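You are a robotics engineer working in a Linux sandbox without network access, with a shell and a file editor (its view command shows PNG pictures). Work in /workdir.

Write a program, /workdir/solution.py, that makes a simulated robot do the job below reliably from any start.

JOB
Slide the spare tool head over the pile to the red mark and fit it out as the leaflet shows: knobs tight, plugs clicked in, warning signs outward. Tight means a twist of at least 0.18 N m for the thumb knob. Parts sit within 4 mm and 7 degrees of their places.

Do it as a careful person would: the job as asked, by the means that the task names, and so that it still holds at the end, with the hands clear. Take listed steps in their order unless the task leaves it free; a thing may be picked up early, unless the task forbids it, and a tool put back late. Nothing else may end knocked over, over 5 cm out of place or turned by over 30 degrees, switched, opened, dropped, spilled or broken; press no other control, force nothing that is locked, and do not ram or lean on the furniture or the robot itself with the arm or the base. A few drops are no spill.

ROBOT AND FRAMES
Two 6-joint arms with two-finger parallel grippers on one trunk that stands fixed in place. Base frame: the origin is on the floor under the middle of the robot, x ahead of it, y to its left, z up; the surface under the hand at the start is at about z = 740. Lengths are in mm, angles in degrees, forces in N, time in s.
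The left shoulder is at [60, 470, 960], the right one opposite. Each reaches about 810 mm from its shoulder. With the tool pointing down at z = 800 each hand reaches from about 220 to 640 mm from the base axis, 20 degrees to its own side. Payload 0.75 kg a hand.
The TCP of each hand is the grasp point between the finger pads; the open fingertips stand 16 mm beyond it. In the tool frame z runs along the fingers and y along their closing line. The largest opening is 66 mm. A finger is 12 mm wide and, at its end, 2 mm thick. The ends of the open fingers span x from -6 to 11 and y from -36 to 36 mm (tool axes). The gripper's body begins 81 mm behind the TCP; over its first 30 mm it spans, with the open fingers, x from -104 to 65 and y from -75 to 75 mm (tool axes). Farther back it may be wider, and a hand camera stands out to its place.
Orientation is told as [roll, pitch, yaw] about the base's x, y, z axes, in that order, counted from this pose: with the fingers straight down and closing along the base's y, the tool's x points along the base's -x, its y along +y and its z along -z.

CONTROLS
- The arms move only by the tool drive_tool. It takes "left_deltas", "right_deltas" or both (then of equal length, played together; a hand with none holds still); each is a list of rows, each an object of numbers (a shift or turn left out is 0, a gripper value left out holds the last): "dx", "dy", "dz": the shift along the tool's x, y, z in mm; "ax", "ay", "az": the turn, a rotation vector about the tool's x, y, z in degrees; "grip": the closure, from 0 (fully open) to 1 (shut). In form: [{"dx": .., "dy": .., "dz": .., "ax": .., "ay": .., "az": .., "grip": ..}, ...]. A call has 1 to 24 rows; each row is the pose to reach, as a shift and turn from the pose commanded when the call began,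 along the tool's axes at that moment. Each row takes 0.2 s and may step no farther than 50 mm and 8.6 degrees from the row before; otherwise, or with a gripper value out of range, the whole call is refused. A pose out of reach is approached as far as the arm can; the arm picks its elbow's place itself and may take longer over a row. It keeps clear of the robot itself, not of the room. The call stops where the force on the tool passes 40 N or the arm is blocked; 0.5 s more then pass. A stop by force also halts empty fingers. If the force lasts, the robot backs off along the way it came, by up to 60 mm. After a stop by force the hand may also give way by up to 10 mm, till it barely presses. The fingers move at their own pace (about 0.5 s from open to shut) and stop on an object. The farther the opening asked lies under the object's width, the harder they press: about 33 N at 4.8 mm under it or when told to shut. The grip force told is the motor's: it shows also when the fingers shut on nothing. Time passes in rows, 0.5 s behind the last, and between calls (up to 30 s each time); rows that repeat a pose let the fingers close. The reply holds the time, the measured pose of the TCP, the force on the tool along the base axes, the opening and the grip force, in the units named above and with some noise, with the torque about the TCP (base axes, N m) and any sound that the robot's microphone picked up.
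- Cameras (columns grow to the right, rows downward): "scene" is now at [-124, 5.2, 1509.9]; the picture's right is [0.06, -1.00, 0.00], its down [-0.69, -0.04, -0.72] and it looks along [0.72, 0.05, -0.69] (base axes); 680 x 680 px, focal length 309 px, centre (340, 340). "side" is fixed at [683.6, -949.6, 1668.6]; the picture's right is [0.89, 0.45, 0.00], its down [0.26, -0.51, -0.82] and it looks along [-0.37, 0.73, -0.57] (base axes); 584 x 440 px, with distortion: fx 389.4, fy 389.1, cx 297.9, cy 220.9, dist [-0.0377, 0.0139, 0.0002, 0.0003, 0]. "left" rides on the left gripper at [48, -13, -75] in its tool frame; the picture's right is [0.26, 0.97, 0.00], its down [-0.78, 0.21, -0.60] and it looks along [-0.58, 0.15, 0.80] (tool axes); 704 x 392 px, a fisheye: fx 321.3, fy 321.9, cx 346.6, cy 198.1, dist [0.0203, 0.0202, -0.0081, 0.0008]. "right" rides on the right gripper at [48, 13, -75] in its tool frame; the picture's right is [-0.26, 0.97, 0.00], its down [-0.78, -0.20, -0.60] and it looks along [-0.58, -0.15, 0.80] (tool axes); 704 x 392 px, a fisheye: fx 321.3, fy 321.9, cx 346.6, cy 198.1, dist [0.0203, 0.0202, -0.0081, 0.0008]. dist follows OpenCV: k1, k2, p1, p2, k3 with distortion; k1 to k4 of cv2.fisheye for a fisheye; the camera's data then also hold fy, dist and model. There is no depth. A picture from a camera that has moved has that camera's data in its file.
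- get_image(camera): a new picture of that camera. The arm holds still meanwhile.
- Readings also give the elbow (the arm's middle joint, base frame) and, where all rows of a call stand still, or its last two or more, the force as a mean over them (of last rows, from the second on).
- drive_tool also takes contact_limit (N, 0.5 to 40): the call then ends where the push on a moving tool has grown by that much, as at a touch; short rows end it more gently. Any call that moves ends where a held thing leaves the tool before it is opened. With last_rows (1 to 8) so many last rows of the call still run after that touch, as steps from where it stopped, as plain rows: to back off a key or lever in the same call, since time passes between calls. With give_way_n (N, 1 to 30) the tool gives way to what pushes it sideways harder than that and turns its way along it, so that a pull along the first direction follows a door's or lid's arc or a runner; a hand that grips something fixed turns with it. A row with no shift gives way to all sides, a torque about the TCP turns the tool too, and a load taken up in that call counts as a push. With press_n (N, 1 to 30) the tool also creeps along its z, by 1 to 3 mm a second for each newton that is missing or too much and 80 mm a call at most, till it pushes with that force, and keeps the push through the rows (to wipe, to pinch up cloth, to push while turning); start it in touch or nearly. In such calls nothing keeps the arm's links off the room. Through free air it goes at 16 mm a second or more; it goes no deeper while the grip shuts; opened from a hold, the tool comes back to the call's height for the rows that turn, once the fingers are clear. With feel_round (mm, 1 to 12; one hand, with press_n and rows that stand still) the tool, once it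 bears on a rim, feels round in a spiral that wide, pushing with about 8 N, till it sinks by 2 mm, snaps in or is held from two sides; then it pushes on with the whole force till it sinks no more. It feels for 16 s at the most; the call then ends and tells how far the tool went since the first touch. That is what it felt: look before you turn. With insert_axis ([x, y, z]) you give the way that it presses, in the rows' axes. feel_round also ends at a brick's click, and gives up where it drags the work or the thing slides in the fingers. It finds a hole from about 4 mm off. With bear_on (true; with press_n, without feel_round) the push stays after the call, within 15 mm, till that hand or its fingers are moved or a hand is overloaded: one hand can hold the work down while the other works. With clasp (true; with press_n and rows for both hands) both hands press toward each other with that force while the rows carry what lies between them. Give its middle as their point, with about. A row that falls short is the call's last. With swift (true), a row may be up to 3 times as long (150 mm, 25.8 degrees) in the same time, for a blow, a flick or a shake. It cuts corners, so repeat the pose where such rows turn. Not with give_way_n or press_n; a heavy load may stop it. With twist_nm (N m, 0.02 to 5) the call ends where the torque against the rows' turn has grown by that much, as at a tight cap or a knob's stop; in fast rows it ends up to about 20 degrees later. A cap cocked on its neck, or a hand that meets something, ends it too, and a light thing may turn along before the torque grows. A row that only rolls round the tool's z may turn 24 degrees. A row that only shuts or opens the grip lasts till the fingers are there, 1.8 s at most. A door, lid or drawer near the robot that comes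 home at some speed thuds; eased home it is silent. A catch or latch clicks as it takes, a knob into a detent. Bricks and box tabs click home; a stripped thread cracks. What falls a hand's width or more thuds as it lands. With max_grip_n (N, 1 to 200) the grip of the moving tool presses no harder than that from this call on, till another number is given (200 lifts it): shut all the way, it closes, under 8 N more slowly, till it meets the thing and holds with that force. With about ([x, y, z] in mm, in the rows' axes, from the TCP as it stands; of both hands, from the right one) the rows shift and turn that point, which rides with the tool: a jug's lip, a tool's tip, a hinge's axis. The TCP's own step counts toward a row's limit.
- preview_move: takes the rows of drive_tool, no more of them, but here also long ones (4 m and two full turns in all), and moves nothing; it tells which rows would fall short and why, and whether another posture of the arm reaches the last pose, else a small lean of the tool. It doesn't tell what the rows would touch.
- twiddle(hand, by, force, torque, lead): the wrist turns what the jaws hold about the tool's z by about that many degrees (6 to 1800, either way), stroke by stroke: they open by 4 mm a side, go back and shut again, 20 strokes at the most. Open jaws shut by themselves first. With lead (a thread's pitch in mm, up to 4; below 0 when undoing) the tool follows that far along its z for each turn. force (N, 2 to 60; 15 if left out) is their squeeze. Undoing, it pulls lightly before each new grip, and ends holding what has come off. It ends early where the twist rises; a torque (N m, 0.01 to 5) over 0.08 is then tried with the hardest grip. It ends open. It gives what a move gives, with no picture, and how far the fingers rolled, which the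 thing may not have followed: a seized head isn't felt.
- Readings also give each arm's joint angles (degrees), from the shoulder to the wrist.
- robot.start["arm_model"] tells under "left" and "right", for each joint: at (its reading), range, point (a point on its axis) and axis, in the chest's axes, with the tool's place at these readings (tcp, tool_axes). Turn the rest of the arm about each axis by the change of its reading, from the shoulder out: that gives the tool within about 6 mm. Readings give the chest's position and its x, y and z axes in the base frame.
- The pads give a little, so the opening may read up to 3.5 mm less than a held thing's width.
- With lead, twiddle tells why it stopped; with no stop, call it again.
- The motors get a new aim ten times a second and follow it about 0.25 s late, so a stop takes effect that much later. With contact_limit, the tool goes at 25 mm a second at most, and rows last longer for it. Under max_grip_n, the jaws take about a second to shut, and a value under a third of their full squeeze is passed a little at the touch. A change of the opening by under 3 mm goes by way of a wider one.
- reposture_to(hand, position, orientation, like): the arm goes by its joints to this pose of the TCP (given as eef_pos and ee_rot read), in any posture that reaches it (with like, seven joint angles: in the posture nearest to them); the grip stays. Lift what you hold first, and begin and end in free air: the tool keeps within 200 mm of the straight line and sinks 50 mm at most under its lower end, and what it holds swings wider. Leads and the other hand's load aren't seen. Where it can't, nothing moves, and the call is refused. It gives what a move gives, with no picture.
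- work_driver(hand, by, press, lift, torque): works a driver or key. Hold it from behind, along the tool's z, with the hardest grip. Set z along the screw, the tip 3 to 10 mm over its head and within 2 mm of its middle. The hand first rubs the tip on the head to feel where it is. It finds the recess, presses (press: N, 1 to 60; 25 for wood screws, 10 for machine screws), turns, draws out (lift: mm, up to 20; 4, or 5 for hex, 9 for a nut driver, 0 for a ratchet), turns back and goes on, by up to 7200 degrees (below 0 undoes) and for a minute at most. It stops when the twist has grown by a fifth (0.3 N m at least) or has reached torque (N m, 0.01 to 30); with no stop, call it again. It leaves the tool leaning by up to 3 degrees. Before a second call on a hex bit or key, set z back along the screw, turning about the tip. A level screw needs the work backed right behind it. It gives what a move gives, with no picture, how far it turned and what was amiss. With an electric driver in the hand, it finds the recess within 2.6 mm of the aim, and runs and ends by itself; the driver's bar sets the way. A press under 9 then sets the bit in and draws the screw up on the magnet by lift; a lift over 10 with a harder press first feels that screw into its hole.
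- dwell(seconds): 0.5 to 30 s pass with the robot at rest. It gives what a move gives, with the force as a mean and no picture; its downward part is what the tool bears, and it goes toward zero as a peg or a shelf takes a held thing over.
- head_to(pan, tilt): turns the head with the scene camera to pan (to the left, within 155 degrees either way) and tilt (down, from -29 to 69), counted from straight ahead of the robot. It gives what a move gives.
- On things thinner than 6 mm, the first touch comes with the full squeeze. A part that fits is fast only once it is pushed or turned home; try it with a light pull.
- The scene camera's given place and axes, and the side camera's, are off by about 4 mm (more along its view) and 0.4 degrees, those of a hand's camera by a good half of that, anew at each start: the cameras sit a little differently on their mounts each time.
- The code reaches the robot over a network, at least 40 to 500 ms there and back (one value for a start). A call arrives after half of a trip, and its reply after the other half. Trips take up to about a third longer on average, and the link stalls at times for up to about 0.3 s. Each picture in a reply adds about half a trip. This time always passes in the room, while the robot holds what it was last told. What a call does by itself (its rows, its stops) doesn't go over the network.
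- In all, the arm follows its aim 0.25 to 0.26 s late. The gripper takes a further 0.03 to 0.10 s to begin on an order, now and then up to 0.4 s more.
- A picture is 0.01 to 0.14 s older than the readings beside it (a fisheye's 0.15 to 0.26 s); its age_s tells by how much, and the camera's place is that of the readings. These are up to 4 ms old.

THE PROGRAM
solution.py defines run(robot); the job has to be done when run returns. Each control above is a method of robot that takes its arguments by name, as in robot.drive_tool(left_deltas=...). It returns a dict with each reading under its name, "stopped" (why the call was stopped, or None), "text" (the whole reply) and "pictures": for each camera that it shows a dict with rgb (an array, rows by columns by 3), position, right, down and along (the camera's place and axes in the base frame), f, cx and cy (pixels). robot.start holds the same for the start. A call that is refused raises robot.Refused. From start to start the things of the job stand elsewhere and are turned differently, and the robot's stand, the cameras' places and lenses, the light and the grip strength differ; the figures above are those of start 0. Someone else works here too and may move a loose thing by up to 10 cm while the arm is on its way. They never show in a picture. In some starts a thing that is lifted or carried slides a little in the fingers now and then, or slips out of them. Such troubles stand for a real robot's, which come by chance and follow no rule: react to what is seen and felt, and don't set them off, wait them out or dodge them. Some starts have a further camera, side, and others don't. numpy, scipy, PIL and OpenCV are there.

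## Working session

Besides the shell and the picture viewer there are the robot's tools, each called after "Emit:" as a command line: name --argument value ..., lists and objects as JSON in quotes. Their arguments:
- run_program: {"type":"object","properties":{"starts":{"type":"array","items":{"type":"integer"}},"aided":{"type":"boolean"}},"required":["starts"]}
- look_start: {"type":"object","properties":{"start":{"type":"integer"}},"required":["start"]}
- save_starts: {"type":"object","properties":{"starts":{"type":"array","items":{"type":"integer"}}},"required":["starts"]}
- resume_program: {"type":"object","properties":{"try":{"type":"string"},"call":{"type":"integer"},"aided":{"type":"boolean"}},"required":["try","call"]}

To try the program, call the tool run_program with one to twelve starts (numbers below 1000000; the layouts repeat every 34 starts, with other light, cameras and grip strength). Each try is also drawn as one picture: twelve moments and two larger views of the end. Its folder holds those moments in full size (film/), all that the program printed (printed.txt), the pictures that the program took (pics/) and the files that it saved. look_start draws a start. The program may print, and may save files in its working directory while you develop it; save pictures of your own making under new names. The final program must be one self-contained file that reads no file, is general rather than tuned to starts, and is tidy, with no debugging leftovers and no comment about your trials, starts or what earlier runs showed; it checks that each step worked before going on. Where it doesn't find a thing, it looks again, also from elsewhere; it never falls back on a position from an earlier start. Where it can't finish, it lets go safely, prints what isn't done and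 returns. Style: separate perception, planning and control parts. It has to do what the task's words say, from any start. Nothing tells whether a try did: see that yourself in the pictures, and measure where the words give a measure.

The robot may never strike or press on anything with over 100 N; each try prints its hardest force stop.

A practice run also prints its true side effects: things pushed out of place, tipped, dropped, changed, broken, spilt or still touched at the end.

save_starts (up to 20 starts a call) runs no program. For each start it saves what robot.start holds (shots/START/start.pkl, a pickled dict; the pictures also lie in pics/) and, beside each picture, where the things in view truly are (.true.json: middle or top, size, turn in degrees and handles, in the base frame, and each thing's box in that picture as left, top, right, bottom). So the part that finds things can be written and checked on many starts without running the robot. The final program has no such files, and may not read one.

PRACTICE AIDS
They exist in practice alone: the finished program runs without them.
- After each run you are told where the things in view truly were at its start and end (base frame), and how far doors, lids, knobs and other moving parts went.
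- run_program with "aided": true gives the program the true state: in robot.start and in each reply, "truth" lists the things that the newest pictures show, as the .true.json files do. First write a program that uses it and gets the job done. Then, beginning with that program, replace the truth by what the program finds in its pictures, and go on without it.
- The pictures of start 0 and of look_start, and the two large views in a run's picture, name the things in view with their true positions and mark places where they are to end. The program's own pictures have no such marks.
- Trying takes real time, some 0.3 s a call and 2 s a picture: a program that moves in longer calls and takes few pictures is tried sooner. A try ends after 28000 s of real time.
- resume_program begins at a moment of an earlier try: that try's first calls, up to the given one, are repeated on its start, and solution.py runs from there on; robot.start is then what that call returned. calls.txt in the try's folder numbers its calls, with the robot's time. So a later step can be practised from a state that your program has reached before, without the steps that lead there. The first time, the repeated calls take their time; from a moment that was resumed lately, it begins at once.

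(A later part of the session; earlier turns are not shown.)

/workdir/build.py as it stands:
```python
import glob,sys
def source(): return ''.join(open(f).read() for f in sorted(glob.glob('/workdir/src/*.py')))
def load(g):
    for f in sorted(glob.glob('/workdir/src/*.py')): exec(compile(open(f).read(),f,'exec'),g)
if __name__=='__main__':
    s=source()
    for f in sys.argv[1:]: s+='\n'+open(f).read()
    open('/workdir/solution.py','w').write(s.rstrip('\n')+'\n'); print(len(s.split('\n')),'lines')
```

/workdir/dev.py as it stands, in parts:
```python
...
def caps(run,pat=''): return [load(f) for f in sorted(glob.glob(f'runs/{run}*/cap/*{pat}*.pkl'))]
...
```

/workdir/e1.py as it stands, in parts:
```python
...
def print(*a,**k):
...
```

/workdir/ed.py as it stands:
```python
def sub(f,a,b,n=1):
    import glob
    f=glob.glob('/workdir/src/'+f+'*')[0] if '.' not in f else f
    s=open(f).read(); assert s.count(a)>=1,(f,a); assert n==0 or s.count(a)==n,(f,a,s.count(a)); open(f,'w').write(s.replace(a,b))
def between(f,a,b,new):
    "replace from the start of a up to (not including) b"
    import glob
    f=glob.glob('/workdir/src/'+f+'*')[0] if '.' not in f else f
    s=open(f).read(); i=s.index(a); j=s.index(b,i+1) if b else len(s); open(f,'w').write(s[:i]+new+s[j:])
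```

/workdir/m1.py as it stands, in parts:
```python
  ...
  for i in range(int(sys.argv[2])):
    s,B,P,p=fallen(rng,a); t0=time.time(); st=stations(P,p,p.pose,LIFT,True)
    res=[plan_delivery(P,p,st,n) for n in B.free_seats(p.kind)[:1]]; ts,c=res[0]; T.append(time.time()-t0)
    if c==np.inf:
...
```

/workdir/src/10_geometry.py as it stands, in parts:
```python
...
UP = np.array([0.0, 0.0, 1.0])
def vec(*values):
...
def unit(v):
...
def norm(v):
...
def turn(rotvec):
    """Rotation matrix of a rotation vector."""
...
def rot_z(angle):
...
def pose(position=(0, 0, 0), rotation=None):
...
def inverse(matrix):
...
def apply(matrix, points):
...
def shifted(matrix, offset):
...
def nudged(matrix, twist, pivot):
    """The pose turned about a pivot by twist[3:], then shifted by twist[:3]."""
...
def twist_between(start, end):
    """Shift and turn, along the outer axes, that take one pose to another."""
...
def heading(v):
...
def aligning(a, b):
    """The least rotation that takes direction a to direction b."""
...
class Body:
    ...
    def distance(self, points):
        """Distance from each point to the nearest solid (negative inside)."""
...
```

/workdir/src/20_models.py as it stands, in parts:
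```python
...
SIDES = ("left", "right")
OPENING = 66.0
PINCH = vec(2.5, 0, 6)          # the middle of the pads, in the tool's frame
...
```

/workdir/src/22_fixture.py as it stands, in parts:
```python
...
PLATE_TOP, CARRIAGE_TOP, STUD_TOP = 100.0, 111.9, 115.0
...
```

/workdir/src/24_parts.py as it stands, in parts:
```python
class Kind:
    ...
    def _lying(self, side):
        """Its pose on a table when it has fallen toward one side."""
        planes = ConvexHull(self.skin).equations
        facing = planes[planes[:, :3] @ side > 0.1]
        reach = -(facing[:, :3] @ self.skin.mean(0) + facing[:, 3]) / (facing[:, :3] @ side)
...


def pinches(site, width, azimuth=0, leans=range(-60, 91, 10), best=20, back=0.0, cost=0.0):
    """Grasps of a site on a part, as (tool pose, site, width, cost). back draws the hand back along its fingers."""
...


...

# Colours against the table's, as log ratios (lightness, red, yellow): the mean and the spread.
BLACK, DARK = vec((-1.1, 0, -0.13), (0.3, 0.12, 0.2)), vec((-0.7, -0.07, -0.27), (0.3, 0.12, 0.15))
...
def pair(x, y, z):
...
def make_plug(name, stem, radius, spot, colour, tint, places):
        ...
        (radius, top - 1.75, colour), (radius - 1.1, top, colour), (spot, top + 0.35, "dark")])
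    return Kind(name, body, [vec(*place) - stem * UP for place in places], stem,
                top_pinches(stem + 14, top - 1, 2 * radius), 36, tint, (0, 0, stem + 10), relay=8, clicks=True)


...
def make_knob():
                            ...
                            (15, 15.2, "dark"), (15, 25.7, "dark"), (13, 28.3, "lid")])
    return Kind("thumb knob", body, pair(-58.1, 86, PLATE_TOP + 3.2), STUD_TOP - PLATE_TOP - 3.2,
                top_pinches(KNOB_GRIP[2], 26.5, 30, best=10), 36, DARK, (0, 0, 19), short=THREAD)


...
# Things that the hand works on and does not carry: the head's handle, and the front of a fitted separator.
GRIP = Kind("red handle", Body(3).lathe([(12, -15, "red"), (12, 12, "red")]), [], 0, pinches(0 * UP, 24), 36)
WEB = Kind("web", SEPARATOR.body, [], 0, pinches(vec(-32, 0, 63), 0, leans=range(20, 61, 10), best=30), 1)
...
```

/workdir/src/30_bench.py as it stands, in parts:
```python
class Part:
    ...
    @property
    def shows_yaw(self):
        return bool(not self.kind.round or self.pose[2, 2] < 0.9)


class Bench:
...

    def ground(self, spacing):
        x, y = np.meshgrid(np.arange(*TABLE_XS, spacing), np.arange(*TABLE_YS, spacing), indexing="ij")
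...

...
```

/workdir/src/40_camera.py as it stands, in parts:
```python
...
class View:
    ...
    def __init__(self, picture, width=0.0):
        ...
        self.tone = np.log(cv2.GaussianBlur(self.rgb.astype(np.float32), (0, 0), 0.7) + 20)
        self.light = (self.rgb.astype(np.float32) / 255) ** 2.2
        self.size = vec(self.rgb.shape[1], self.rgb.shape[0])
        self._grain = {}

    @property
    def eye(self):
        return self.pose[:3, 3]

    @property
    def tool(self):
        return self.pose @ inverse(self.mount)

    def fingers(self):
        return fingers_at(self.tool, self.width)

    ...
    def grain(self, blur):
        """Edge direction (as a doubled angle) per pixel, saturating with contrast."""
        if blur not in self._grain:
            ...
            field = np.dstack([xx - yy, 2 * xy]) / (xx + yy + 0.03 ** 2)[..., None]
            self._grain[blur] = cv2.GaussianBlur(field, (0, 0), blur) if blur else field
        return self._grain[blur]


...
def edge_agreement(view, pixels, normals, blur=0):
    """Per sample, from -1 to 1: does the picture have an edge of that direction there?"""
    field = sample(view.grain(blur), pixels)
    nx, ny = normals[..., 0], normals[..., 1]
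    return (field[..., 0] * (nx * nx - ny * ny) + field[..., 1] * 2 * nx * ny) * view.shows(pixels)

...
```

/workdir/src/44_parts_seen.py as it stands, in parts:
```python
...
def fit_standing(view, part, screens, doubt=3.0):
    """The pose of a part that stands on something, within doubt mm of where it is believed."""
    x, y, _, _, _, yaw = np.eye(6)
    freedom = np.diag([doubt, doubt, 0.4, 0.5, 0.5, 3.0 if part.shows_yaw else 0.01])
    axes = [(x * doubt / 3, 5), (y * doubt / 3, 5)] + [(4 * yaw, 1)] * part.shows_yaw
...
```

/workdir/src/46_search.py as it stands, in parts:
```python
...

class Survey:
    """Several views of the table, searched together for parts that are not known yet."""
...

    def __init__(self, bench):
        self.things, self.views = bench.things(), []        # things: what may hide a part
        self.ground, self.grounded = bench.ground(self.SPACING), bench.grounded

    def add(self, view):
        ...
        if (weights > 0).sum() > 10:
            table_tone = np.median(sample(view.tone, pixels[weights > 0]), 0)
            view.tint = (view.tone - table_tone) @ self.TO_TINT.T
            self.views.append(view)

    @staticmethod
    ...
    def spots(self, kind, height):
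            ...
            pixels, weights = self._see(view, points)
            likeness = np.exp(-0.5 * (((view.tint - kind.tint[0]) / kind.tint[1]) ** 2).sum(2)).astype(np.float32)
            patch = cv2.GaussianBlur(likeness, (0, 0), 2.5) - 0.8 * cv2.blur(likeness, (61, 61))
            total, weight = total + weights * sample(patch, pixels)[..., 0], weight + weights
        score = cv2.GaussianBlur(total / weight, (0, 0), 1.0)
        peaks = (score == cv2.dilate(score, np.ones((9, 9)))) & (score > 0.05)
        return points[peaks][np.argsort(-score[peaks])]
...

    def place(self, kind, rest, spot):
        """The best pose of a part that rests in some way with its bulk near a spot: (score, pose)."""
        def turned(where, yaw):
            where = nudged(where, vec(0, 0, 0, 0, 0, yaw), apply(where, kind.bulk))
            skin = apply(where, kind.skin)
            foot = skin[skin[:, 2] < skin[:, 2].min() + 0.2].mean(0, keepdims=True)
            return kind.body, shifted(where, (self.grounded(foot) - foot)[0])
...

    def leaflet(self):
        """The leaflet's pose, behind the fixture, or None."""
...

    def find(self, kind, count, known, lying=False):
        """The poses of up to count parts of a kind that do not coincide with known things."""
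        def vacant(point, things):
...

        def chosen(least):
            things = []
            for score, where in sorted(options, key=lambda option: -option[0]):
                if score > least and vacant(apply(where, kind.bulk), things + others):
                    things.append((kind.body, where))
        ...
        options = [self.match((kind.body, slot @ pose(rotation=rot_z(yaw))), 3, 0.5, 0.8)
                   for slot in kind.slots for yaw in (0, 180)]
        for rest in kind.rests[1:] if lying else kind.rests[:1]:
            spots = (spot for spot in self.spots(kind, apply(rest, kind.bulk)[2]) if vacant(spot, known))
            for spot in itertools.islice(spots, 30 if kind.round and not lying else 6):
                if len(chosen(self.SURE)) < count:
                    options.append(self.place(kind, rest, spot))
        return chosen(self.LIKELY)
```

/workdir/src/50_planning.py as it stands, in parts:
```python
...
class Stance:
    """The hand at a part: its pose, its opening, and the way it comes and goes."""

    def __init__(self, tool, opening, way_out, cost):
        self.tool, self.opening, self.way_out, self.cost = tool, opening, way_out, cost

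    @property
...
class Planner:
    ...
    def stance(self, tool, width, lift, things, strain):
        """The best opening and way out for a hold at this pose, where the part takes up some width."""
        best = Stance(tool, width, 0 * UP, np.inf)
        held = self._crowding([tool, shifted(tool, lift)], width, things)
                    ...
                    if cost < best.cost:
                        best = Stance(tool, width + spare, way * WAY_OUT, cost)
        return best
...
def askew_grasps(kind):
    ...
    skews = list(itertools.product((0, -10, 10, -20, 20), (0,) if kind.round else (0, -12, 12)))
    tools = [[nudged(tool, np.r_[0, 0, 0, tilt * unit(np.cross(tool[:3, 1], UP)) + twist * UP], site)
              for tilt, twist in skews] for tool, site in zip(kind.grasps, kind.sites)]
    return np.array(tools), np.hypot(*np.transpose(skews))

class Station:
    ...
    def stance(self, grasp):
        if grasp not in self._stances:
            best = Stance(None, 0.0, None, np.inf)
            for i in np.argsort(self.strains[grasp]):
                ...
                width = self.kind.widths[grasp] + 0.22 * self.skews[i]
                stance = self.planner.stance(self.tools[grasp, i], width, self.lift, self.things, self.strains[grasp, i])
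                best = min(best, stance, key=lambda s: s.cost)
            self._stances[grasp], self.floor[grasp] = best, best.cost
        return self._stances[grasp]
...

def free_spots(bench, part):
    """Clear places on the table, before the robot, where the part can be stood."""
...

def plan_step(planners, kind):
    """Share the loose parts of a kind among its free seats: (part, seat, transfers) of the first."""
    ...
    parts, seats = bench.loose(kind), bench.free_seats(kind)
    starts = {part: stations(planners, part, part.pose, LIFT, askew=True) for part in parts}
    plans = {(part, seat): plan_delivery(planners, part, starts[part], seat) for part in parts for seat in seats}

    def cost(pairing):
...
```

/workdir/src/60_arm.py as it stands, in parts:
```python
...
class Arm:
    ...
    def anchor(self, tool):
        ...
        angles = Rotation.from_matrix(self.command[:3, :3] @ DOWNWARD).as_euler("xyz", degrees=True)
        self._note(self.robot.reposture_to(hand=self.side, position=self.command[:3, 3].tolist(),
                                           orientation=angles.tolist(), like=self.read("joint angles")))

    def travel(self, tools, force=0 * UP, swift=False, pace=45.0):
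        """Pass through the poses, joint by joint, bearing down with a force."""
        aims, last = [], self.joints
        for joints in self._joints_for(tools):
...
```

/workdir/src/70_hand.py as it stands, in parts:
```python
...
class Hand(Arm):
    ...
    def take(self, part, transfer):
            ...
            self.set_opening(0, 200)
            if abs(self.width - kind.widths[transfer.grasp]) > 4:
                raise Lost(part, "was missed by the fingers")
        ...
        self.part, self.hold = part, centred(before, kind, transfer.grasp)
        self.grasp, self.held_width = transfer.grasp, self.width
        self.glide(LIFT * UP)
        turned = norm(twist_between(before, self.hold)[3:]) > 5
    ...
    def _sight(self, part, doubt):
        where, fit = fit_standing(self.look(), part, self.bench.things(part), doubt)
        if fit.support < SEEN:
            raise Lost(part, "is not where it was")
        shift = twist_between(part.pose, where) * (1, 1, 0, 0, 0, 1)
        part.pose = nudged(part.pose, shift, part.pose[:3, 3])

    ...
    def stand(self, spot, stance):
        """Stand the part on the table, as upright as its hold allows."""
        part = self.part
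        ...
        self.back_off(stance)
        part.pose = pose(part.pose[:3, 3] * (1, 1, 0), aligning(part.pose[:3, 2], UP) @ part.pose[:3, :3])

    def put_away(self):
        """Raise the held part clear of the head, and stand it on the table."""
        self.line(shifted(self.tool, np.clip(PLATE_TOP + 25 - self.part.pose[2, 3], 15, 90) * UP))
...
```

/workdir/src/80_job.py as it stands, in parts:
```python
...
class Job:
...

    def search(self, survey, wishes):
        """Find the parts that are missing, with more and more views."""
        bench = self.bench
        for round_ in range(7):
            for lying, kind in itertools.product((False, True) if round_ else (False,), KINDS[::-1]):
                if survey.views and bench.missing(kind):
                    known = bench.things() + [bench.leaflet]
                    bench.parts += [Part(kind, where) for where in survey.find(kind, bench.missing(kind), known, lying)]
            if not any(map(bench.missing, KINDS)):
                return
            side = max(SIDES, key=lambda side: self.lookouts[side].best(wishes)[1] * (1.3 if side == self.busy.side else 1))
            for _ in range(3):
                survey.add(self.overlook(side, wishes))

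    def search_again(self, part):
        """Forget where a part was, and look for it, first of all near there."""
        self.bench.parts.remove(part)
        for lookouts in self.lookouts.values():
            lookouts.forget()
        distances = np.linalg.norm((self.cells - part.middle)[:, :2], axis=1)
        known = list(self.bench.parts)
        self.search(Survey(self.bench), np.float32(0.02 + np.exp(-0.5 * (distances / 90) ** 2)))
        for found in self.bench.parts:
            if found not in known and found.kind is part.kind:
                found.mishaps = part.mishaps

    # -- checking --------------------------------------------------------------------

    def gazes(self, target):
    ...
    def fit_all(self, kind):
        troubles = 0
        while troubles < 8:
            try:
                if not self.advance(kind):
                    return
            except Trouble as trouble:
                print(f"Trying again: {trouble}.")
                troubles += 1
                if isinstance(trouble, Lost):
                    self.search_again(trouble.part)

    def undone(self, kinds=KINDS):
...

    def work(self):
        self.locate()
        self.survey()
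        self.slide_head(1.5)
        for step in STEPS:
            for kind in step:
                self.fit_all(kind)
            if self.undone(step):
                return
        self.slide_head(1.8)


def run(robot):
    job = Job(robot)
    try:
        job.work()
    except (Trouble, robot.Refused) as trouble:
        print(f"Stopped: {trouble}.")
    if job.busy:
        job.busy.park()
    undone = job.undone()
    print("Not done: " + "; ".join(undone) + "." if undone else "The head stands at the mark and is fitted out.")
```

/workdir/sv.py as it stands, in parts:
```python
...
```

```bash
cd /workdir && cat > ed1.py <<'EOF'
from ed import *
# ---- memory
sub('40','''        self.light = (self.rgb.astype(np.float32) / 255) ** 2.2
        self.size = vec(self.rgb.shape[1], self.rgb.shape[0])
        self._grain = {}
''','''        self.size = vec(self.rgb.shape[1], self.rgb.shape[0])
        self._grain, self._light = {}, None

    @property
    def light(self):
        if self._light is None:
            self._light = (self.rgb.astype(np.float32) / 255) ** 2.2
        return self._light

    def thrift(self):
        """Free the memory of what can be worked out again."""
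        self._grain, self._light = {}, None
''')
sub('40','''        """Edge direction (as a doubled angle) per pixel, saturating with contrast."""''','''        """Edge direction (as a doubled angle) per pixel, saturating with contrast, in bytes about 128."""''')
sub('40','''            self._grain[blur] = cv2.GaussianBlur(field, (0, 0), blur) if blur else field
''','''            field = cv2.GaussianBlur(field, (0, 0), blur) if blur else field
            self._grain[blur] = (field * 127 + 128.5).astype(np.uint8)
''')
sub('40','''    field = sample(view.grain(blur), pixels)
''','''    field = (sample(view.grain(blur), pixels).astype(np.float32) - 128) / 127
''')
sub('46','''            table_tone = np.median(sample(view.tone, pixels[weights > 0]), 0)
            view.tint = (view.tone - table_tone) @ self.TO_TINT.T
            self.views.append(view)
''','''            view.table_tone = np.median(sample(view.tone, pixels[weights > 0]), 0)
            view.thrift()
            self.views.append(view)
''')
sub('46','''            likeness = np.exp(-0.5 * (((view.tint - kind.tint[0]) / kind.tint[1]) ** 2).sum(2)).astype(np.float32)
''','''            tint = (view.tone - view.table_tone) @ self.TO_TINT.T
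            likeness = np.exp(-0.5 * (((tint - kind.tint[0]) / kind.tint[1]) ** 2).sum(2)).astype(np.float32)
''')
EOF
python ed1.py; grep -n "grain\|\.light\|\.tint" src/*.py | cut -c1-140; cat > k2.py <<'EOF'
from dev import *
from sv import truth_parts,things
V=[v for v in caps('032_start19') if int(v.name[:3])>=99]
B=Bench(pose((-490,80,-740))); B.head=pose((0,-40,0))
for k in [SEPARATOR,KNOB,LIFTER]:
    for n in (0,1): p=Part(k,B.seat(k,n)); p.seat=n; B.parts.append(p)
p=Part(FORWARDER,B.seat(FORWARDER,1)); p.seat=1; B.parts.append(p)
for k,xy in((GUIDE,(5,-310)),(GUIDE,(5,-400)),(GUARD,(76,-356)),(NOZZLE,(-210,403)),(NOZZLE,(100,448)),(VALVE,(-200,310))): B.parts.append(Part(k,pose((*xy,0))))
if __name__=='__main__':
  for n in (3,6,21):
    S=Survey(B)
    for v in V[:n]: S.add(v)
    sp=S.spots(FORWARDER,15); d=np.linalg.norm((sp-(-36,209,0))[:,:2],axis=1); print(n,len(sp),d[:25].round())
EOF
python build.py; python k2.py
```

```text
src/24_parts.py:9:        self.tint, self.bulk = tint, vec(*bulk)         # its colour, and the point where most of that is
src/40_camera.py:21:        self._grain, self._light = {}, None
src/40_camera.py:31:        self._grain, self._light = {}, None
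src/40_camera.py:72:    def grain(self, blur):
src/40_camera.py:74:        if blur not in self._grain:
src/40_camera.py:80:            self._grain[blur] = (field * 127 + 128.5).astype(np.uint8)
src/40_camera.py:81:        return self._grain[blur]
src/40_camera.py:139:    field = (sample(view.grain(blur), pixels).astype(np.float32) - 128) / 127
src/40_camera.py:169:    rises = np.diff(sum(sample(view.light, line + k * along) for k in (-1, 0, 1)), axis=1)
src/46_search.py:68:            likeness = np.exp(-0.5 * (((tint - kind.tint[0]) / kind.tint[1]) ** 2).sum(2)).astype(np.float32)
2393 lines
3 27 [140. 223.  57. 261.  62.  96. 328.  16. 157. 121. 196. 208.  96. 283. 127. 248. 275. 379. 110.  53. 305. 153. 172. 364. 131.]
6 50 [ 57. 104. 323. 418. 140. 449. 262.  16. 444. 156.  53. 604. 240. 449. 420. 125. 629. 394.  92.  11. 756. 410. 394. 266. 709.]
21 77 [ 59. 319.  59. 513. 333. 561. 579. 244. 104. 392. 125. 309. 445. 240. 349. 391. 208. 251. 193. 418.  16. 280. 414. 184. 143.]
```

```bash
cd /workdir && sed -n 1,94p src/10_geometry.py; cat src/00_head.py; cat ed.py
```

```text
# =============================================================================
# Geometry
# =============================================================================

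UP = np.array([0.0, 0.0, 1.0])


def vec(*values):
    return np.array(values, float)


def unit(v):
    return v / (np.linalg.norm(v, axis=-1, keepdims=True) + 1e-12)


def norm(v):
    return float(np.linalg.norm(v))


def wrap(angle, period=360.0):
    return (angle + period / 2) % period - period / 2


def turn(rotvec):
    """Rotation matrix of a rotation vector."""
    return cv2.Rodrigues(np.radians(np.asarray(rotvec, float)))[0]


def turn_vector(matrix):
    return Rotation.from_matrix(matrix[:3, :3]).as_rotvec(degrees=True)


def rot_y(angle):
    return turn([0, angle, 0])


def rot_z(angle):
    return turn([0, 0, angle])


def pose(position=(0, 0, 0), rotation=None):
    matrix = np.eye(4)
    matrix[:3, 3] = position
    if rotation is not None:
        matrix[:3, :3] = rotation
    return matrix


def inverse(matrix):
    return pose(-matrix[:3, :3].T @ matrix[:3, 3], matrix[:3, :3].T)


def apply(matrix, points):
    return np.asarray(points, float) @ matrix[:3, :3].T + matrix[:3, 3]


def shifted(matrix, offset):
    return pose(offset) @ matrix


def nudged(matrix, twist, pivot):
    """The pose turned about a pivot by twist[3:], then shifted by twist[:3]."""
    rotation = turn(twist[3:])
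    return pose(twist[:3] + pivot - rotation @ pivot, rotation) @ matrix


def twist_between(start, end):
    """Shift and turn, along the outer axes, that take one pose to another."""
    return np.r_[end[:3, 3] - start[:3, 3], turn_vector(end[:3, :3] @ start[:3, :3].T)]


def blend(start, end, share):
    return nudged(start, share * twist_between(start, end), start[:3, 3])


def heading(v):
    return float(np.degrees(np.arctan2(v[1], v[0])))


def angle_between(a, b):
    return float(np.degrees(np.arccos(np.clip(unit(a) @ unit(b), -1, 1))))


def aligning(a, b):
    """The least rotation that takes direction a to direction b."""
    axis = np.cross(a, b)
    if norm(axis) < 1e-9:
        axis = np.cross(a, [0.6, 0.8, 0.0])
    return turn(unit(axis) * angle_between(a, b))


class Body:
    """A rigid thing: convex solids that hide and block, and the edges it shows."""
"""Slide the spare tool head to the red mark and fit it out as its leaflet shows.

Lengths are in mm and angles in degrees. Poses are 4 x 4 matrices. The file has
five parts: geometry, models, perception, planning and control; run() is last.
"""
import copy
import itertools
import time

import cv2
import numpy as np
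from scipy.spatial import ConvexHull
from scipy.spatial.transform import Rotation



class Trouble(Exception):
    """Something did not go as planned; the step may be tried again."""
def sub(f,a,b,n=1):
    import glob
    f=glob.glob('/workdir/src/'+f+'*')[0] if '.' not in f else f
    s=open(f).read(); assert s.count(a)>=1,(f,a); assert n==0 or s.count(a)==n,(f,a,s.count(a)); open(f,'w').write(s.replace(a,b))
def between(f,a,b,new):
    "replace from the start of a up to (not including) b"
    import glob
    f=glob.glob('/workdir/src/'+f+'*')[0] if '.' not in f else f
    s=open(f).read(); i=s.index(a); j=s.index(b,i+1) if b else len(s); open(f,'w').write(s[:i]+new+s[j:])
```

```bash
cd /workdir && cat > ed2.py <<'EOF'
from ed import *
sub('30','''    def ground(self, spacing):''','''    def settled(self, kind, where, steepest):
        """The pose, lowered and tilted by up to some angle, at which a part rests on the ground."""
        skin, ahead = apply(where, kind.skin), heading(where[:3, 2])
        centre = skin.mean(0)
        tilts = [0 * UP]
        if np.ptp(self.grounded(skin)[:, 2]) > 0:
            tilts += [angle * rot_z(ahead + aside)[:, 0]
                      for angle in range(5, steepest + 1, 5) for aside in range(0, 360, 45)]
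        points = (skin - centre) @ Rotation.from_rotvec(tilts, degrees=True).as_matrix().swapaxes(1, 2) + centre
        lifts = (self.grounded(points) - points)[..., 2].max(1)
        least = (lifts + 0.03 * np.linalg.norm(tilts, axis=1)).argmin()
        return nudged(where, np.r_[lifts[least] * UP, tilts[least]], centre)

    def ground(self, spacing):''')
sub('46','''    def __init__(self, bench):
        self.things, self.views = bench.things(), []        # things: what may hide a part
        self.ground, self.grounded = bench.ground(self.SPACING), bench.grounded
''','''    def __init__(self, bench, near=None):
        """near: a point about which the search is to be closest."""
        self.bench, self.things, self.views = bench, bench.things(), []     # things: what may hide a part
        self.ground = bench.ground(self.SPACING)
        self.odds = 1.0 if near is None else 1 + 5 * closeness(self.ground, near, 120)
''')
sub('46','''        score = cv2.GaussianBlur(total / weight, (0, 0), 1.0)
''','''        score = cv2.GaussianBlur(total / weight, (0, 0), 1.0) * self.odds
''')
sub('46','''class Survey:''','''def closeness(points, point, spread):
    """1 for points right over or under a point, falling to 0 farther away."""
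    return np.exp(-0.5 * (np.linalg.norm((points - point)[..., :2], axis=-1) / spread) ** 2)


class Survey:''')
between('46','    def place(self','    def leaflet','''    def standing(self, kind, spot):
        """The best pose of a part that stands with its bulk near a spot: (score, pose)."""
        def turned(where, yaw):
            where = nudged(where, vec(0, 0, 0, 0, 0, yaw), apply(where, kind.bulk))
            skin = apply(where, kind.skin)
            foot = skin[skin[:, 2] < skin[:, 2].min() + 0.2].mean(0, keepdims=True)
            return kind.body, shifted(where, (self.bench.grounded(foot) - foot)[0])

        where = pose(spot - kind.bulk)
        if kind.round:
            return self.match((kind.body, self.match((kind.body, where), 10, 2, 1.5)[1]), 2, 0.5, 0.8)
        _, where = best(self.match(turned(where, yaw), 14, 2, 2.0, 3) for yaw in range(0, 360, 15))
        _, where = best(self.match(turned(where, yaw), 3, 1, 1.2) for yaw in (-10, -5, 0, 5, 10))
        return best(self.match(turned(where, yaw), 1.5, 0.5, 0.8) for yaw in (-2, 0, 2))

    def lying(self, kind, rest, spot):
        """The best pose of a part that has fallen, maybe across an edge, with its bulk near a spot: (score, pose)."""
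        def turned(where, yaw):
            return nudged(where, vec(0, 0, 0, 0, 0, yaw), apply(where, kind.bulk))

        def resting(where, yaw):
            flat = pose(rotation=rot_z(heading(where[:3, :3] @ rest[0, :3]) + yaw)) @ rest
            flat = shifted(flat, apply(where, kind.bulk) - apply(flat, kind.bulk))
            return kind.body, self.bench.settled(kind, flat, 45)

        where = shifted(rest, spot - apply(rest, kind.bulk))
        _, where = best(self.match(resting(where, yaw), 16, 2, 2.0, 3) for yaw in range(0, 360, 15))
        score, where = best(self.match(resting(where, yaw), 6, 1, 1.2) for yaw in (-10, -5, 0, 5, 10))
        for size in (2, 2, 1) if score > self.LIKELY / 2 else ():
            for twist in np.diag([0, 0, 1, 2, 2, 2])[2:]:
                score, where = best(self.match((kind.body, nudged(where, k * twist, apply(where, kind.bulk))),
                                               1.5 * size, 0.5 * size, 0.4 + 0.4 * size) for k in (0, -size, size))
        return score, where

''')
sub('46','''        def turned(where, yaw):
            return nudged(where, vec(0, 0, 0, 0, 0, yaw), apply(where, kind.bulk))

        def resting''','''        def resting''')
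sub('46','''            for spot in itertools.islice(spots, 30 if kind.round and not lying else 6):
                if len(chosen(self.SURE)) < count:
                    options.append(self.place(kind, rest, spot))
''','''            for spot in itertools.islice(spots, 30 if kind.round and not lying else 12 if lying else 6):
                if len(chosen(self.SURE)) < count:
                    options.append(self.lying(kind, rest, spot) if lying else self.standing(kind, spot))
''')
EOF
python ed2.py; python build.py; cat > k3.py <<'EOF'
from k2 import *
for n in (3,6,21):
    S=Survey(B,vec(-20,200,100))
    for v in V[:n]: S.add(v)
    for k in (FORWARDER,LIFTER,GUIDE,VALVE,KNOB):
      t0=time.time(); out=[]; rest=k.rests[1]; known=B.things()
      for sp in [s for s in S.spots(k,apply(rest,k.bulk)[2]) if all(b.distance(apply(inverse(w),[s]))[0]>3 for b,w in known)][:12]:
        sc,w=S.lying(k,rest,sp); m=apply(w,k.middle); out.append(f'{sc:.2f}'+(f'*{m.round()}{w[:3,2].round(2)}' if norm(m-(-36,202,31))<15 and k is FORWARDER else ''))
      print(n,k.name,round(time.time()-t0),' '.join(out))
EOF
python k3.py
```

```text
2429 lines
3 forwarding sucker 5 0.03 0.01 0.07 0.45*[-36. 203.  31.][0.03 0.96 0.27] 0.09 0.09 0.09 0.10 0.10 0.10 0.17 0.15
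3 lifting sucker 4 0.07 0.16 0.10 0.15 0.10 0.11 0.09 0.09 0.10 0.11 0.17 0.08
3 rear guide 4 0.10 0.25 0.20 0.11 0.23 0.12 0.21 0.25 0.10 0.21 0.26 0.30
3 vacuum valve 2 0.19 0.10 0.11 0.15 0.06 0.18 0.13 0.12 0.18 0.21
3 thumb knob 3 0.12 0.04 0.11 0.10 0.10 0.08 0.11 0.08 0.04 0.10 0.16 0.18
6 forwarding sucker 6 0.04 0.43*[-36. 203.  31.][0.02 0.95 0.3 ] 0.15 0.10 0.09 0.43*[-37. 203.  32.][0.03 0.96 0.27] 0.18 0.07 0.08 0.10 0.09 0.12
6 lifting sucker 5 0.25 0.12 0.16 0.04 0.07 0.06 0.10 0.10 0.09 0.07 0.07 0.08
6 rear guide 5 0.12 0.11 0.23 0.09 0.23 0.04 0.18 0.18 0.13 0.30 0.24 0.08
6 vacuum valve 4 0.12 0.15 0.09 0.23 0.13 0.10 0.10 0.18 0.15 0.17 0.27 0.13
6 thumb knob 4 0.13 0.20 0.08 0.36 -0.01 0.10 0.21 0.26 0.09 0.19 0.08 0.09
21 forwarding sucker 8 0.06 0.05 0.11 0.47*[-37. 203.  32.][0.03 0.95 0.3 ] 0.08 0.47*[-36. 203.  32.][0.02 0.95 0.3 ] 0.08 0.06 0.07 0.11 0.11 0.06
21 lifting sucker 5 0.08 0.08 0.08 0.09 0.04 0.08 0.05 0.12 0.12 0.08 0.07 0.05
21 rear guide 5 0.17 0.18 0.21 0.08 0.32 0.18 0.13 0.12 0.05 0.05 0.09 0.09
21 vacuum valve 4 0.05 0.10 0.04 0.13 0.13 0.10 0.09 0.22 0.22 0.11 0.12 0.13
21 thumb knob 4 0.20 0.08 0.13 0.12 0.17 0.10 0.13 0.05 0.05 0.11 0.15 0.02
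```

```bash
cd /workdir && cat > ed3.py <<'EOF'
from ed import *
sub('46','''    def find(self, kind, count, known, lying=False):
        """The poses of up to count parts of a kind that do not coincide with known things."""''','''    def find(self, kind, count, known, lying=False, least=LIKELY):
        """The poses of up to count parts of a kind that do not coincide with known things."""''')
sub('46','''        def chosen(least):
            things = []
            for score, where in sorted(options, key=lambda option: -option[0]):
                if score > least and''','''        def chosen(bar):
            things = []
            for score, where in sorted(options, key=lambda option: -option[0]):
                if score > bar and''')
sub('46','return chosen(self.LIKELY)','return chosen(least)')
sub('46','''                   for slot in kind.slots for yaw in (0, 180)]''','''                   for slot in kind.slots for yaw in (0, 180) if not lying]''')
between('80','    def search(self','    # -- checking','''    def search(self, survey, wishes):
        """Find the parts that are missing, with more and more views."""
        bench = self.bench
        for effort in range(7):
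            for lying, kind in itertools.product((False, True) if effort else (False,), KINDS[::-1]):
                if survey.views and bench.missing(kind):
                    least = Survey.SURE - 0.025 * effort if lying else Survey.LIKELY
                    found = survey.find(kind, bench.missing(kind), bench.things() + [bench.leaflet], lying, least)
                    bench.parts += [Part(kind, where) for where in found]
            if not any(map(bench.missing, KINDS)):
                return
            merits = {side: self.lookouts[side].best(wishes)[1] for side in SIDES}
            merits[self.busy.side] *= 1.3
            for _ in range(3):
                survey.add(self.overlook(max(merits, key=merits.get), wishes))

    def search_again(self, part):
        """Forget where a part was, and look for it, first of all near there."""
        self.bench.parts.remove(part)
        for lookouts in self.lookouts.values():
            lookouts.forget()
        known = list(self.bench.parts)
        self.search(Survey(self.bench, part.middle), np.float32(0.02 + closeness(self.cells, part.middle, 90)))
        for found in self.bench.parts:
            if found not in known and found.kind is part.kind and norm(found.middle - part.middle) < 8:
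                found.mishaps = part.mishaps

''')
# ---- grasps
sub('24','leans=range(-60, 91, 10)','leans=range(-60, 141, 10)')
sub('24','''# Colours against''','''def end_pinches(length):
    """Grasps of a fallen part by its two ends, good only for laying it down elsewhere."""
    site = length / 2 * UP
    return [(pose(site - axes @ (PINCH + back * UP), axes), site, length, 8 + back / 4)
            for axes in (turn((90, 0, 0)), turn((-90, 0, 0))) for back in (0, 4)]


# Colours against''')
sub('24','''    return Kind(name, body, [vec(*place) - stem * UP for place in places], stem,
                top_pinches(stem + 14, top - 1, 2 * radius), 36, tint, (0, 0, stem + 10), relay=8, clicks=True)''','''    grasps = top_pinches(stem + 14, top - 1, 2 * radius) + end_pinches(top)
    return Kind(name, body, [vec(*place) - stem * UP for place in places], stem, grasps, 36,
                tint, (0, 0, stem + 10), relay=8, clicks=True)''')
sub('24','''    return Kind("thumb knob", body, pair(-58.1, 86, PLATE_TOP + 3.2), STUD_TOP - PLATE_TOP - 3.2,
                top_pinches(KNOB_GRIP[2], 26.5, 30, best=10), 36, DARK, (0, 0, 19), short=THREAD)''','''    grasps = top_pinches(KNOB_GRIP[2], 26.5, 30, best=10) + end_pinches(28.3)
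    return Kind("thumb knob", body, pair(-58.1, 86, PLATE_TOP + 3.2), STUD_TOP - PLATE_TOP - 3.2, grasps, 36,
                DARK, (0, 0, 19), [(1, 0, 0), (0, 0, 1)], short=THREAD)''')
sub('24','''pinches(0 * UP, 24), 36)''','''
            pinches(0 * UP, 24, leans=range(-20, 71, 10)), 36)''')
sub('24','''[], 0, 
''','''[], 0,
''')
# ---- planning
sub('50','''    """The hand at a part: its pose, its opening, and the way it comes and goes."""

    def __init__(self, tool, opening, way_out, cost):
        self.tool, self.opening, self.way_out, self.cost = tool, opening, way_out, cost
''','''    """The hand at a part: its pose, its opening when shut and when open, and the way it comes and goes."""

    def __init__(self, tool=None, width=0.0, spare=0.0, way_out=None, cost=np.inf):
        self.tool, self.width, self.opening = tool, width, min(width + spare, OPENING)
        self.way_out, self.cost = way_out, cost
''')
sub('50','best = Stance(tool, width, 0 * UP, np.inf)','best = Stance()')
sub('50','best = Stance(tool, width + spare, way * WAY_OUT, cost)','best = Stance(tool, width, spare, way * WAY_OUT, cost)')
sub('50','best = Stance(None, 0.0, None, np.inf)','best = Stance()')
sub('50','''    tools = [[nudged(tool, np.r_[0, 0, 0, tilt * unit(np.cross(tool[:3, 1], UP)) + twist * UP], site)
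              for tilt, twist in skews] for tool, site in zip(kind.grasps, kind.sites)]
''','''    hinges = unit(np.cross(kind.grasps[:, :3, 1], UP) + 1e-3 * kind.grasps[:, :3, 2])
    tools = [[nudged(tool, np.r_[0, 0, 0, tilt * hinge + twist * UP], site) for tilt, twist in skews]
             for tool, site, hinge in zip(kind.grasps, kind.sites, hinges)]
''')
sub('50','''                stance = self.planner.stance(self.tools[grasp, i], width, self.lift, self.things, self.strains[grasp, i])
''','''                stance = self.planner.stance(self.tools[grasp, i], width, self.lift, self.things,
                                             self.strains[grasp, i])
''')
between('50','def free_spots','def plan_step','''def free_spots(bench, part, lying=False):
    """Clear places on the table, before the robot, where the part can be stood, or laid."""
    kind, things = part.kind, bench.things(part)
    if lying:
        options = kind.rests[1:], (-145, -175), range(-320, 321, 80), range(0, 360, 45)
    else:
        options = kind.rests[:1], (-125, -150, -175), range(-320, 321, 40), (0,) if kind.round else (0, -40, 40, -90, 90)
    for rest, x, y, yaw in itertools.product(*options):
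        spot = pose(rotation=rot_z(yaw)) @ rest
        centre = apply(spot, kind.middle * lying)
        spot = shifted(spot, (x - centre[0], apply(bench.base, (400, y, 0))[1] - centre[1], 0))
        if clearance(apply(spot, kind.skin), things, 30.0, floor=-np.inf) >= 30 - 10 * lying:
            yield spot


class Delivery:
    """Plans the transfers that bring a part to a seat, if need be by way of the table."""

    def __init__(self, planners, part):
        self.planners, self.part, self.bench = planners, part, planners[0].bench
        self.start = stations(planners, part, part.pose, LIFT, askew=True)
        self._spots = {}

    def spots(self, lying):
        if lying not in self._spots:
            self._spots[lying] = [stations(self.planners, self.part, spot, LIFT)
                                  for spot in free_spots(self.bench, self.part, lying)]
        return self._spots[lying]

    def plan(self, seat):
        """The transfers and their cost, which is inf where there is no way."""
        kind = self.part.kind
        end = stations(self.planners, self.part, shifted(self.bench.seat(kind, seat), kind.short * UP),
                       kind.entry + 11 - kind.short)
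        transfers, cost = self._upright(self.start, end)
        return (transfers, cost) if cost < np.inf else self._laid_down_first(end)

    def _upright(self, start, end):
        """Straight to the end, or with a stop on the table where the part is stood."""
        best, relay = [Transfer(start, end)], self.part.kind.relay
        cost = best[0].cost
        if cost > relay + 3:
            def floor(spot):
                return relay + Transfer.floor(start, spot) + Transfer.floor(spot, end)

            for spot in sorted(self.spots(False), key=floor)[:60]:
                if floor(spot) < cost - 0.5:
                    hops = [Transfer(start, spot), Transfer(spot, end)]
                    if relay + hops[0].cost + hops[1].cost < cost:
                        best, cost = hops, relay + hops[0].cost + hops[1].cost
        return best, cost

    def _laid_down_first(self, end):
        """For a part that lies badly: it is first laid where it is easier to take."""
        def floor(spot):
            return Transfer.floor(self.start, spot) + min(Transfer.floor(spot, end), 25)

        if any(station.stance(grasp).cost < np.inf for station in self.start for grasp in range(len(station.floor))):
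            hops = ((Transfer(self.start, spot), spot) for spot in sorted(self.spots(True), key=floor))
            for hop, spot in itertools.islice(((hop, spot) for hop, spot in hops if hop.cost < np.inf), 12):
                rest, cost = self._upright(spot, end)
                if cost < np.inf:
                    return [hop] + rest, hop.cost + 10 + cost
        return [], np.inf


def plan_rest(planner, part, grasp):
    """A spot on the table where the arm can stand, or else lay, the part that it holds, and its stance; or None."""
    for lying, most in ((False, 2.5), (True, 6)):
        for spot in sorted(free_spots(planner.bench, part, lying), key=lambda spot: norm(spot[:3, 3] - part.middle)):
            stance = stations([planner], part, spot, LIFT)[0].stance(grasp)
            if stance.cost < most:
                return spot, stance
    return None


''')
sub('50','''    starts = {part: stations(planners, part, part.pose, LIFT, askew=True) for part in parts}
    plans = {(part, seat): plan_delivery(planners, part, starts[part], seat) for part in parts for seat in seats}
''','''    deliveries = [Delivery(planners, part) for part in parts]
    plans = {(delivery.part, seat): delivery.plan(seat) for delivery in deliveries for seat in seats}
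''')
# ---- hand
sub('44','''    freedom = np.diag([doubt, doubt, 0.4, 0.5, 0.5, 3.0 if part.shows_yaw else 0.01])''','''    rise, tilt = (0.4, 0.5) if part.upright else (1.0, 2.0)
    freedom = np.diag([doubt, doubt, rise, tilt, tilt, 3.0 if part.shows_yaw else 0.01])''')
sub('44','a part that stands on something','a part that rests on something')
sub('30','''    def shows_yaw(self):
        return bool(not self.kind.round or self.pose[2, 2] < 0.9)''','''    def upright(self):
        return bool(self.pose[2, 2] > 0.97)

    @property
    def shows_yaw(self):
        return bool(not self.kind.round or abs(self.pose[2, 2]) < 0.97)''')
sub('70','''            if abs(self.width - kind.widths[transfer.grasp]) > 4:''','''            if not kind.widths[transfer.grasp] - 4 < self.width < stance.width + 4:''')
sub('70','''        self.grasp, self.held_width = transfer.grasp, self.width
''','''        self.grasp, self.held_width = transfer.grasp, min(self.width, kind.widths[transfer.grasp] - 1)
''')
sub('70','''        where, fit = fit_standing(self.look(), part, self.bench.things(part), doubt)
        if fit.support < SEEN:
            raise Lost(part, "is not where it was")
        shift = twist_between(part.pose, where) * (1, 1, 0, 0, 0, 1)
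''','''        """See where the part is now, unless something hides it from here."""
        where, fit = fit_standing(self.look(), part, self.bench.things(part), doubt)
        if fit.count < 15:
            return
        if fit.support < SEEN:
            raise Lost(part, "is not where it was")
        shift = twist_between(part.pose, where) * ((1, 1, 0, 0, 0, 1) if part.upright else 1)
''')
sub('70','''        """Stand the part on the table, as upright as its hold allows."""''','''        """Stand or lay the part on the table, as straight as its hold allows."""''')
sub('70','''        part.pose = pose(part.pose[:3, 3] * (1, 1, 0), aligning(part.pose[:3, 2], UP) @ part.pose[:3, :3])
''','''        if spot[2, 2] > 0.9:
            part.pose = pose(part.pose[:3, 3] * (1, 1, 0), aligning(part.pose[:3, 2], UP) @ part.pose[:3, :3])
        else:
            part.pose = self.bench.settled(part.kind, part.pose, 0)
''')
sub('70','''        """Raise the held part clear of the head, and stand it on the table."""''','''        """Raise the held part clear of the head, and put it on the table."""''')
# ---- job
sub('80','''        troubles = 0
        while troubles < 8:
            try:
                if not self.advance(kind):
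                    return
            except Trouble as trouble:
                print(f"Trying again: {trouble}.")
                troubles += 1
                if isinstance(trouble, Lost):
                    self.search_again(trouble.part)
''','''        lost = None
        for _ in range(22):
            try:
                if lost:
                    part, lost = lost, None
                    self.search_again(part)
                if not self.advance(kind):
                    return
            except Trouble as trouble:
                print(f"Trying again: {trouble}.")
                lost = trouble.part if isinstance(trouble, Lost) else None
''')
between('80','    def work(self',None,'''    def work(self):
        self.locate()
        self.survey()
        self.slide_head(1.5)
        for step in STEPS:
            for kind in step:
                self.fit_all(kind)
            if self.undone(step):
                break
        self.slide_head(1.8)

    def withdraw(self):
        """Put down what is still held, and draw the hand clear of the work."""
        if self.busy:
            if self.busy.part:
                self.busy.put_away()
            self.busy.park()


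def run(robot):
    job = Job(robot)
    for stage in (job.work, job.withdraw):
        try:
            stage()
        except (Trouble, robot.Refused) as trouble:
            print(f"Stopped: {trouble}.")
    undone = ["the head is not at the mark"] * bool(abs(job.bench.head_miss) > 3) + job.undone()
    print("Not done: " + "; ".join(undone) + "." if undone else "The head stands at the mark and is fitted out.")
''')
sub('60','''        self._note(self.robot.reposture_to(hand=self.side, position=self.command[:3, 3].tolist(),
                                           orientation=angles.tolist(), like=self.read("joint angles")))
''','''        try:
            self._note(self.robot.reposture_to(hand=self.side, position=self.command[:3, 3].tolist(),
                                               orientation=angles.tolist(), like=self.read("joint angles")))
        except self.robot.Refused:
            self.command, self.adrift = self.read_tool, True
''')
sub('m1.py','''st=stations(P,p,p.pose,LIFT,True)
    res=[plan_delivery(P,p,st,n) for n in B.free_seats(p.kind)[:1]]; ts,c=res[0]; T.append(time.time()-t0)''','''D=Delivery(P,p); st=D.start
    ts,c=D.plan(B.free_seats(p.kind)[0]); T.append(time.time()-t0); print(len(ts),end=' ')''')
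EOF
python ed3.py; python build.py; (timeout 280 python m1.py vv 16 1 > m_a.txt;timeout 280 python m1.py tk 12 1 >> m_a.txt ) & (timeout 280 python m1.py fs 14 1 > m_b.txt; timeout 280 python m1.py ss 12 1 >> m_b.txt); wait; cat m_a.txt m_b.txt
```

```text
2503 lines
1 1 2 1 2 0  FAIL 17 [ -5. 129.  57.] axis -59 rest [-1.  0.  0.] D [533, 751] takes 0
2 1 2 1 1 1 1 1 1 1 vv failed 1 of 16 time [ 7. 18.]
0  FAIL 14 [-172. -181.   13.] axis -17 rest [ 0.1 -0.  -1. ] D [590, 484] takes 0
1 0  FAIL 2 [-106.  -68.   13.] axis -138 rest [ 0.1 -0.  -1. ] D [611, 532] takes 0
0  FAIL 9 [-169. -228.   13.] axis -158 rest [ 0.1 -0.  -1. ] D [727, 370] takes 0
0  FAIL 9 [-193. -163.   13.] axis 4 rest [ 0.1 -0.  -1. ] D [658, 403] takes 0
0  FAIL 19 [-113.  -38.   13.] axis -111 rest [ 0.1 -0.  -1. ] D [668, 474] takes 0
0  FAIL 5 [-118.  -27.   13.] axis 167 rest [ 0.1 -0.  -1. ] D [529, 601] takes 0
1 0  FAIL 9 [-119. -204.   13.] axis 119 rest [ 0.1 -0.  -1. ] D [724, 423] takes 0
1 0  FAIL 1 [-53. -60. 113.] axis 16 rest [ 0.1 -0.  -1. ] D [704, 572] takes 0
1 tk failed 8 of 12 time [4. 5.]
2 1 0  FAIL 1 [139. 112.  15.] axis -132 rest [-1.   0.   0.1] D [731, 830] takes 0
2 1 1 2 2 1 2 2 1 0  FAIL 19 [  2. 126.  61.] axis 12 rest [-1.   0.   0.1] D [605, 673] takes 0
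2 fs failed 2 of 14 time [ 7. 16.]
1 3 1 1 1 1 1 3 0  FAIL 19 [ 136. -217.   17.] axis 137 rest [-1.   0.   0.3] D [953, 591] takes 0
1 1 1 ss failed 1 of 12 time [2. 4.]
```

```bash
cd /workdir && cat > ed4.py <<'EOF'
from ed import *
sub('24','''        planes = ConvexHull(self.skin).equations
''','''        planes = ConvexHull(self.body.skin(2.0)).equations
''')
sub('24','''best=10) + end_pinches(28.3)
''','''best=10) + end_pinches(28.3)
    grasps += pinches(18 * UP, 30, leans=range(120, 181, 10), back=4)
''')
EOF
python ed4.py; python build.py; python -c "
import time;t=time.time()
from dev import *
print(time.time()-t)
for k in KINDS: print(k.name,len(k.grasps),[ (r[2,:3].round(2).tolist(),round(r[2,3],1)) for r in k.rests[1:]])"
(timeout 400 python m1.py tk 12 1 > m_a.txt ) & (timeout 200 python m1.py bn 14 1 > m_b.txt; timeout 200 python m1.py ls 12 1 >> m_b.txt); wait; cat m_a.txt m_b.txt
```

```text
2504 lines
0.7320451736450195
sheet separator 336 [([-0.95, 0.0, 0.3], np.float64(-9.2)), ([0.89, 0.0, -0.45], np.float64(45.2)), ([0.0, -1.0, -0.02], np.float64(13.1)), ([-0.0, 1.0, -0.02], np.float64(13.1))]
thumb knob 95 [([-0.99, 0.14, 0.0], np.float64(14.9)), ([-0.0, -0.0, -1.0], np.float64(28.3))]
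lifting sucker 84 [([-0.99, -0.14, 0.1], np.float64(8.9))]
forwarding sucker 84 [([-0.99, -0.14, 0.1], np.float64(11.8))]
vacuum valve 88 [([-0.99, 0.14, 0.0], np.float64(12.0))]
blower nozzle 88 [([-0.99, 0.14, 0.0], np.float64(8.0))]
sucker guard 126 [([-1.0, 0.0, 0.0], np.float64(1.9))]
rear guide 168 [([-1.0, 0.0, 0.09], np.float64(3.7)), ([0.0, -1.0, 0.06], np.float64(9.6))]
2 1 2 2 2 2 2 1 2 1 2 1 tk failed 0 of 12 time [ 8. 10.]
1 1 2 2 1 1 1 2 1 2 1 2 1 0  FAIL 3 [139. 171.   8.] axis -18 rest [-1.   0.1  0. ] D [597, 950] takes 0
bn failed 1 of 14 time [11. 33.]
1 1 1 1 2 1 1 1 1 1 2 1 ls failed 0 of 12 time [16. 23.]
```

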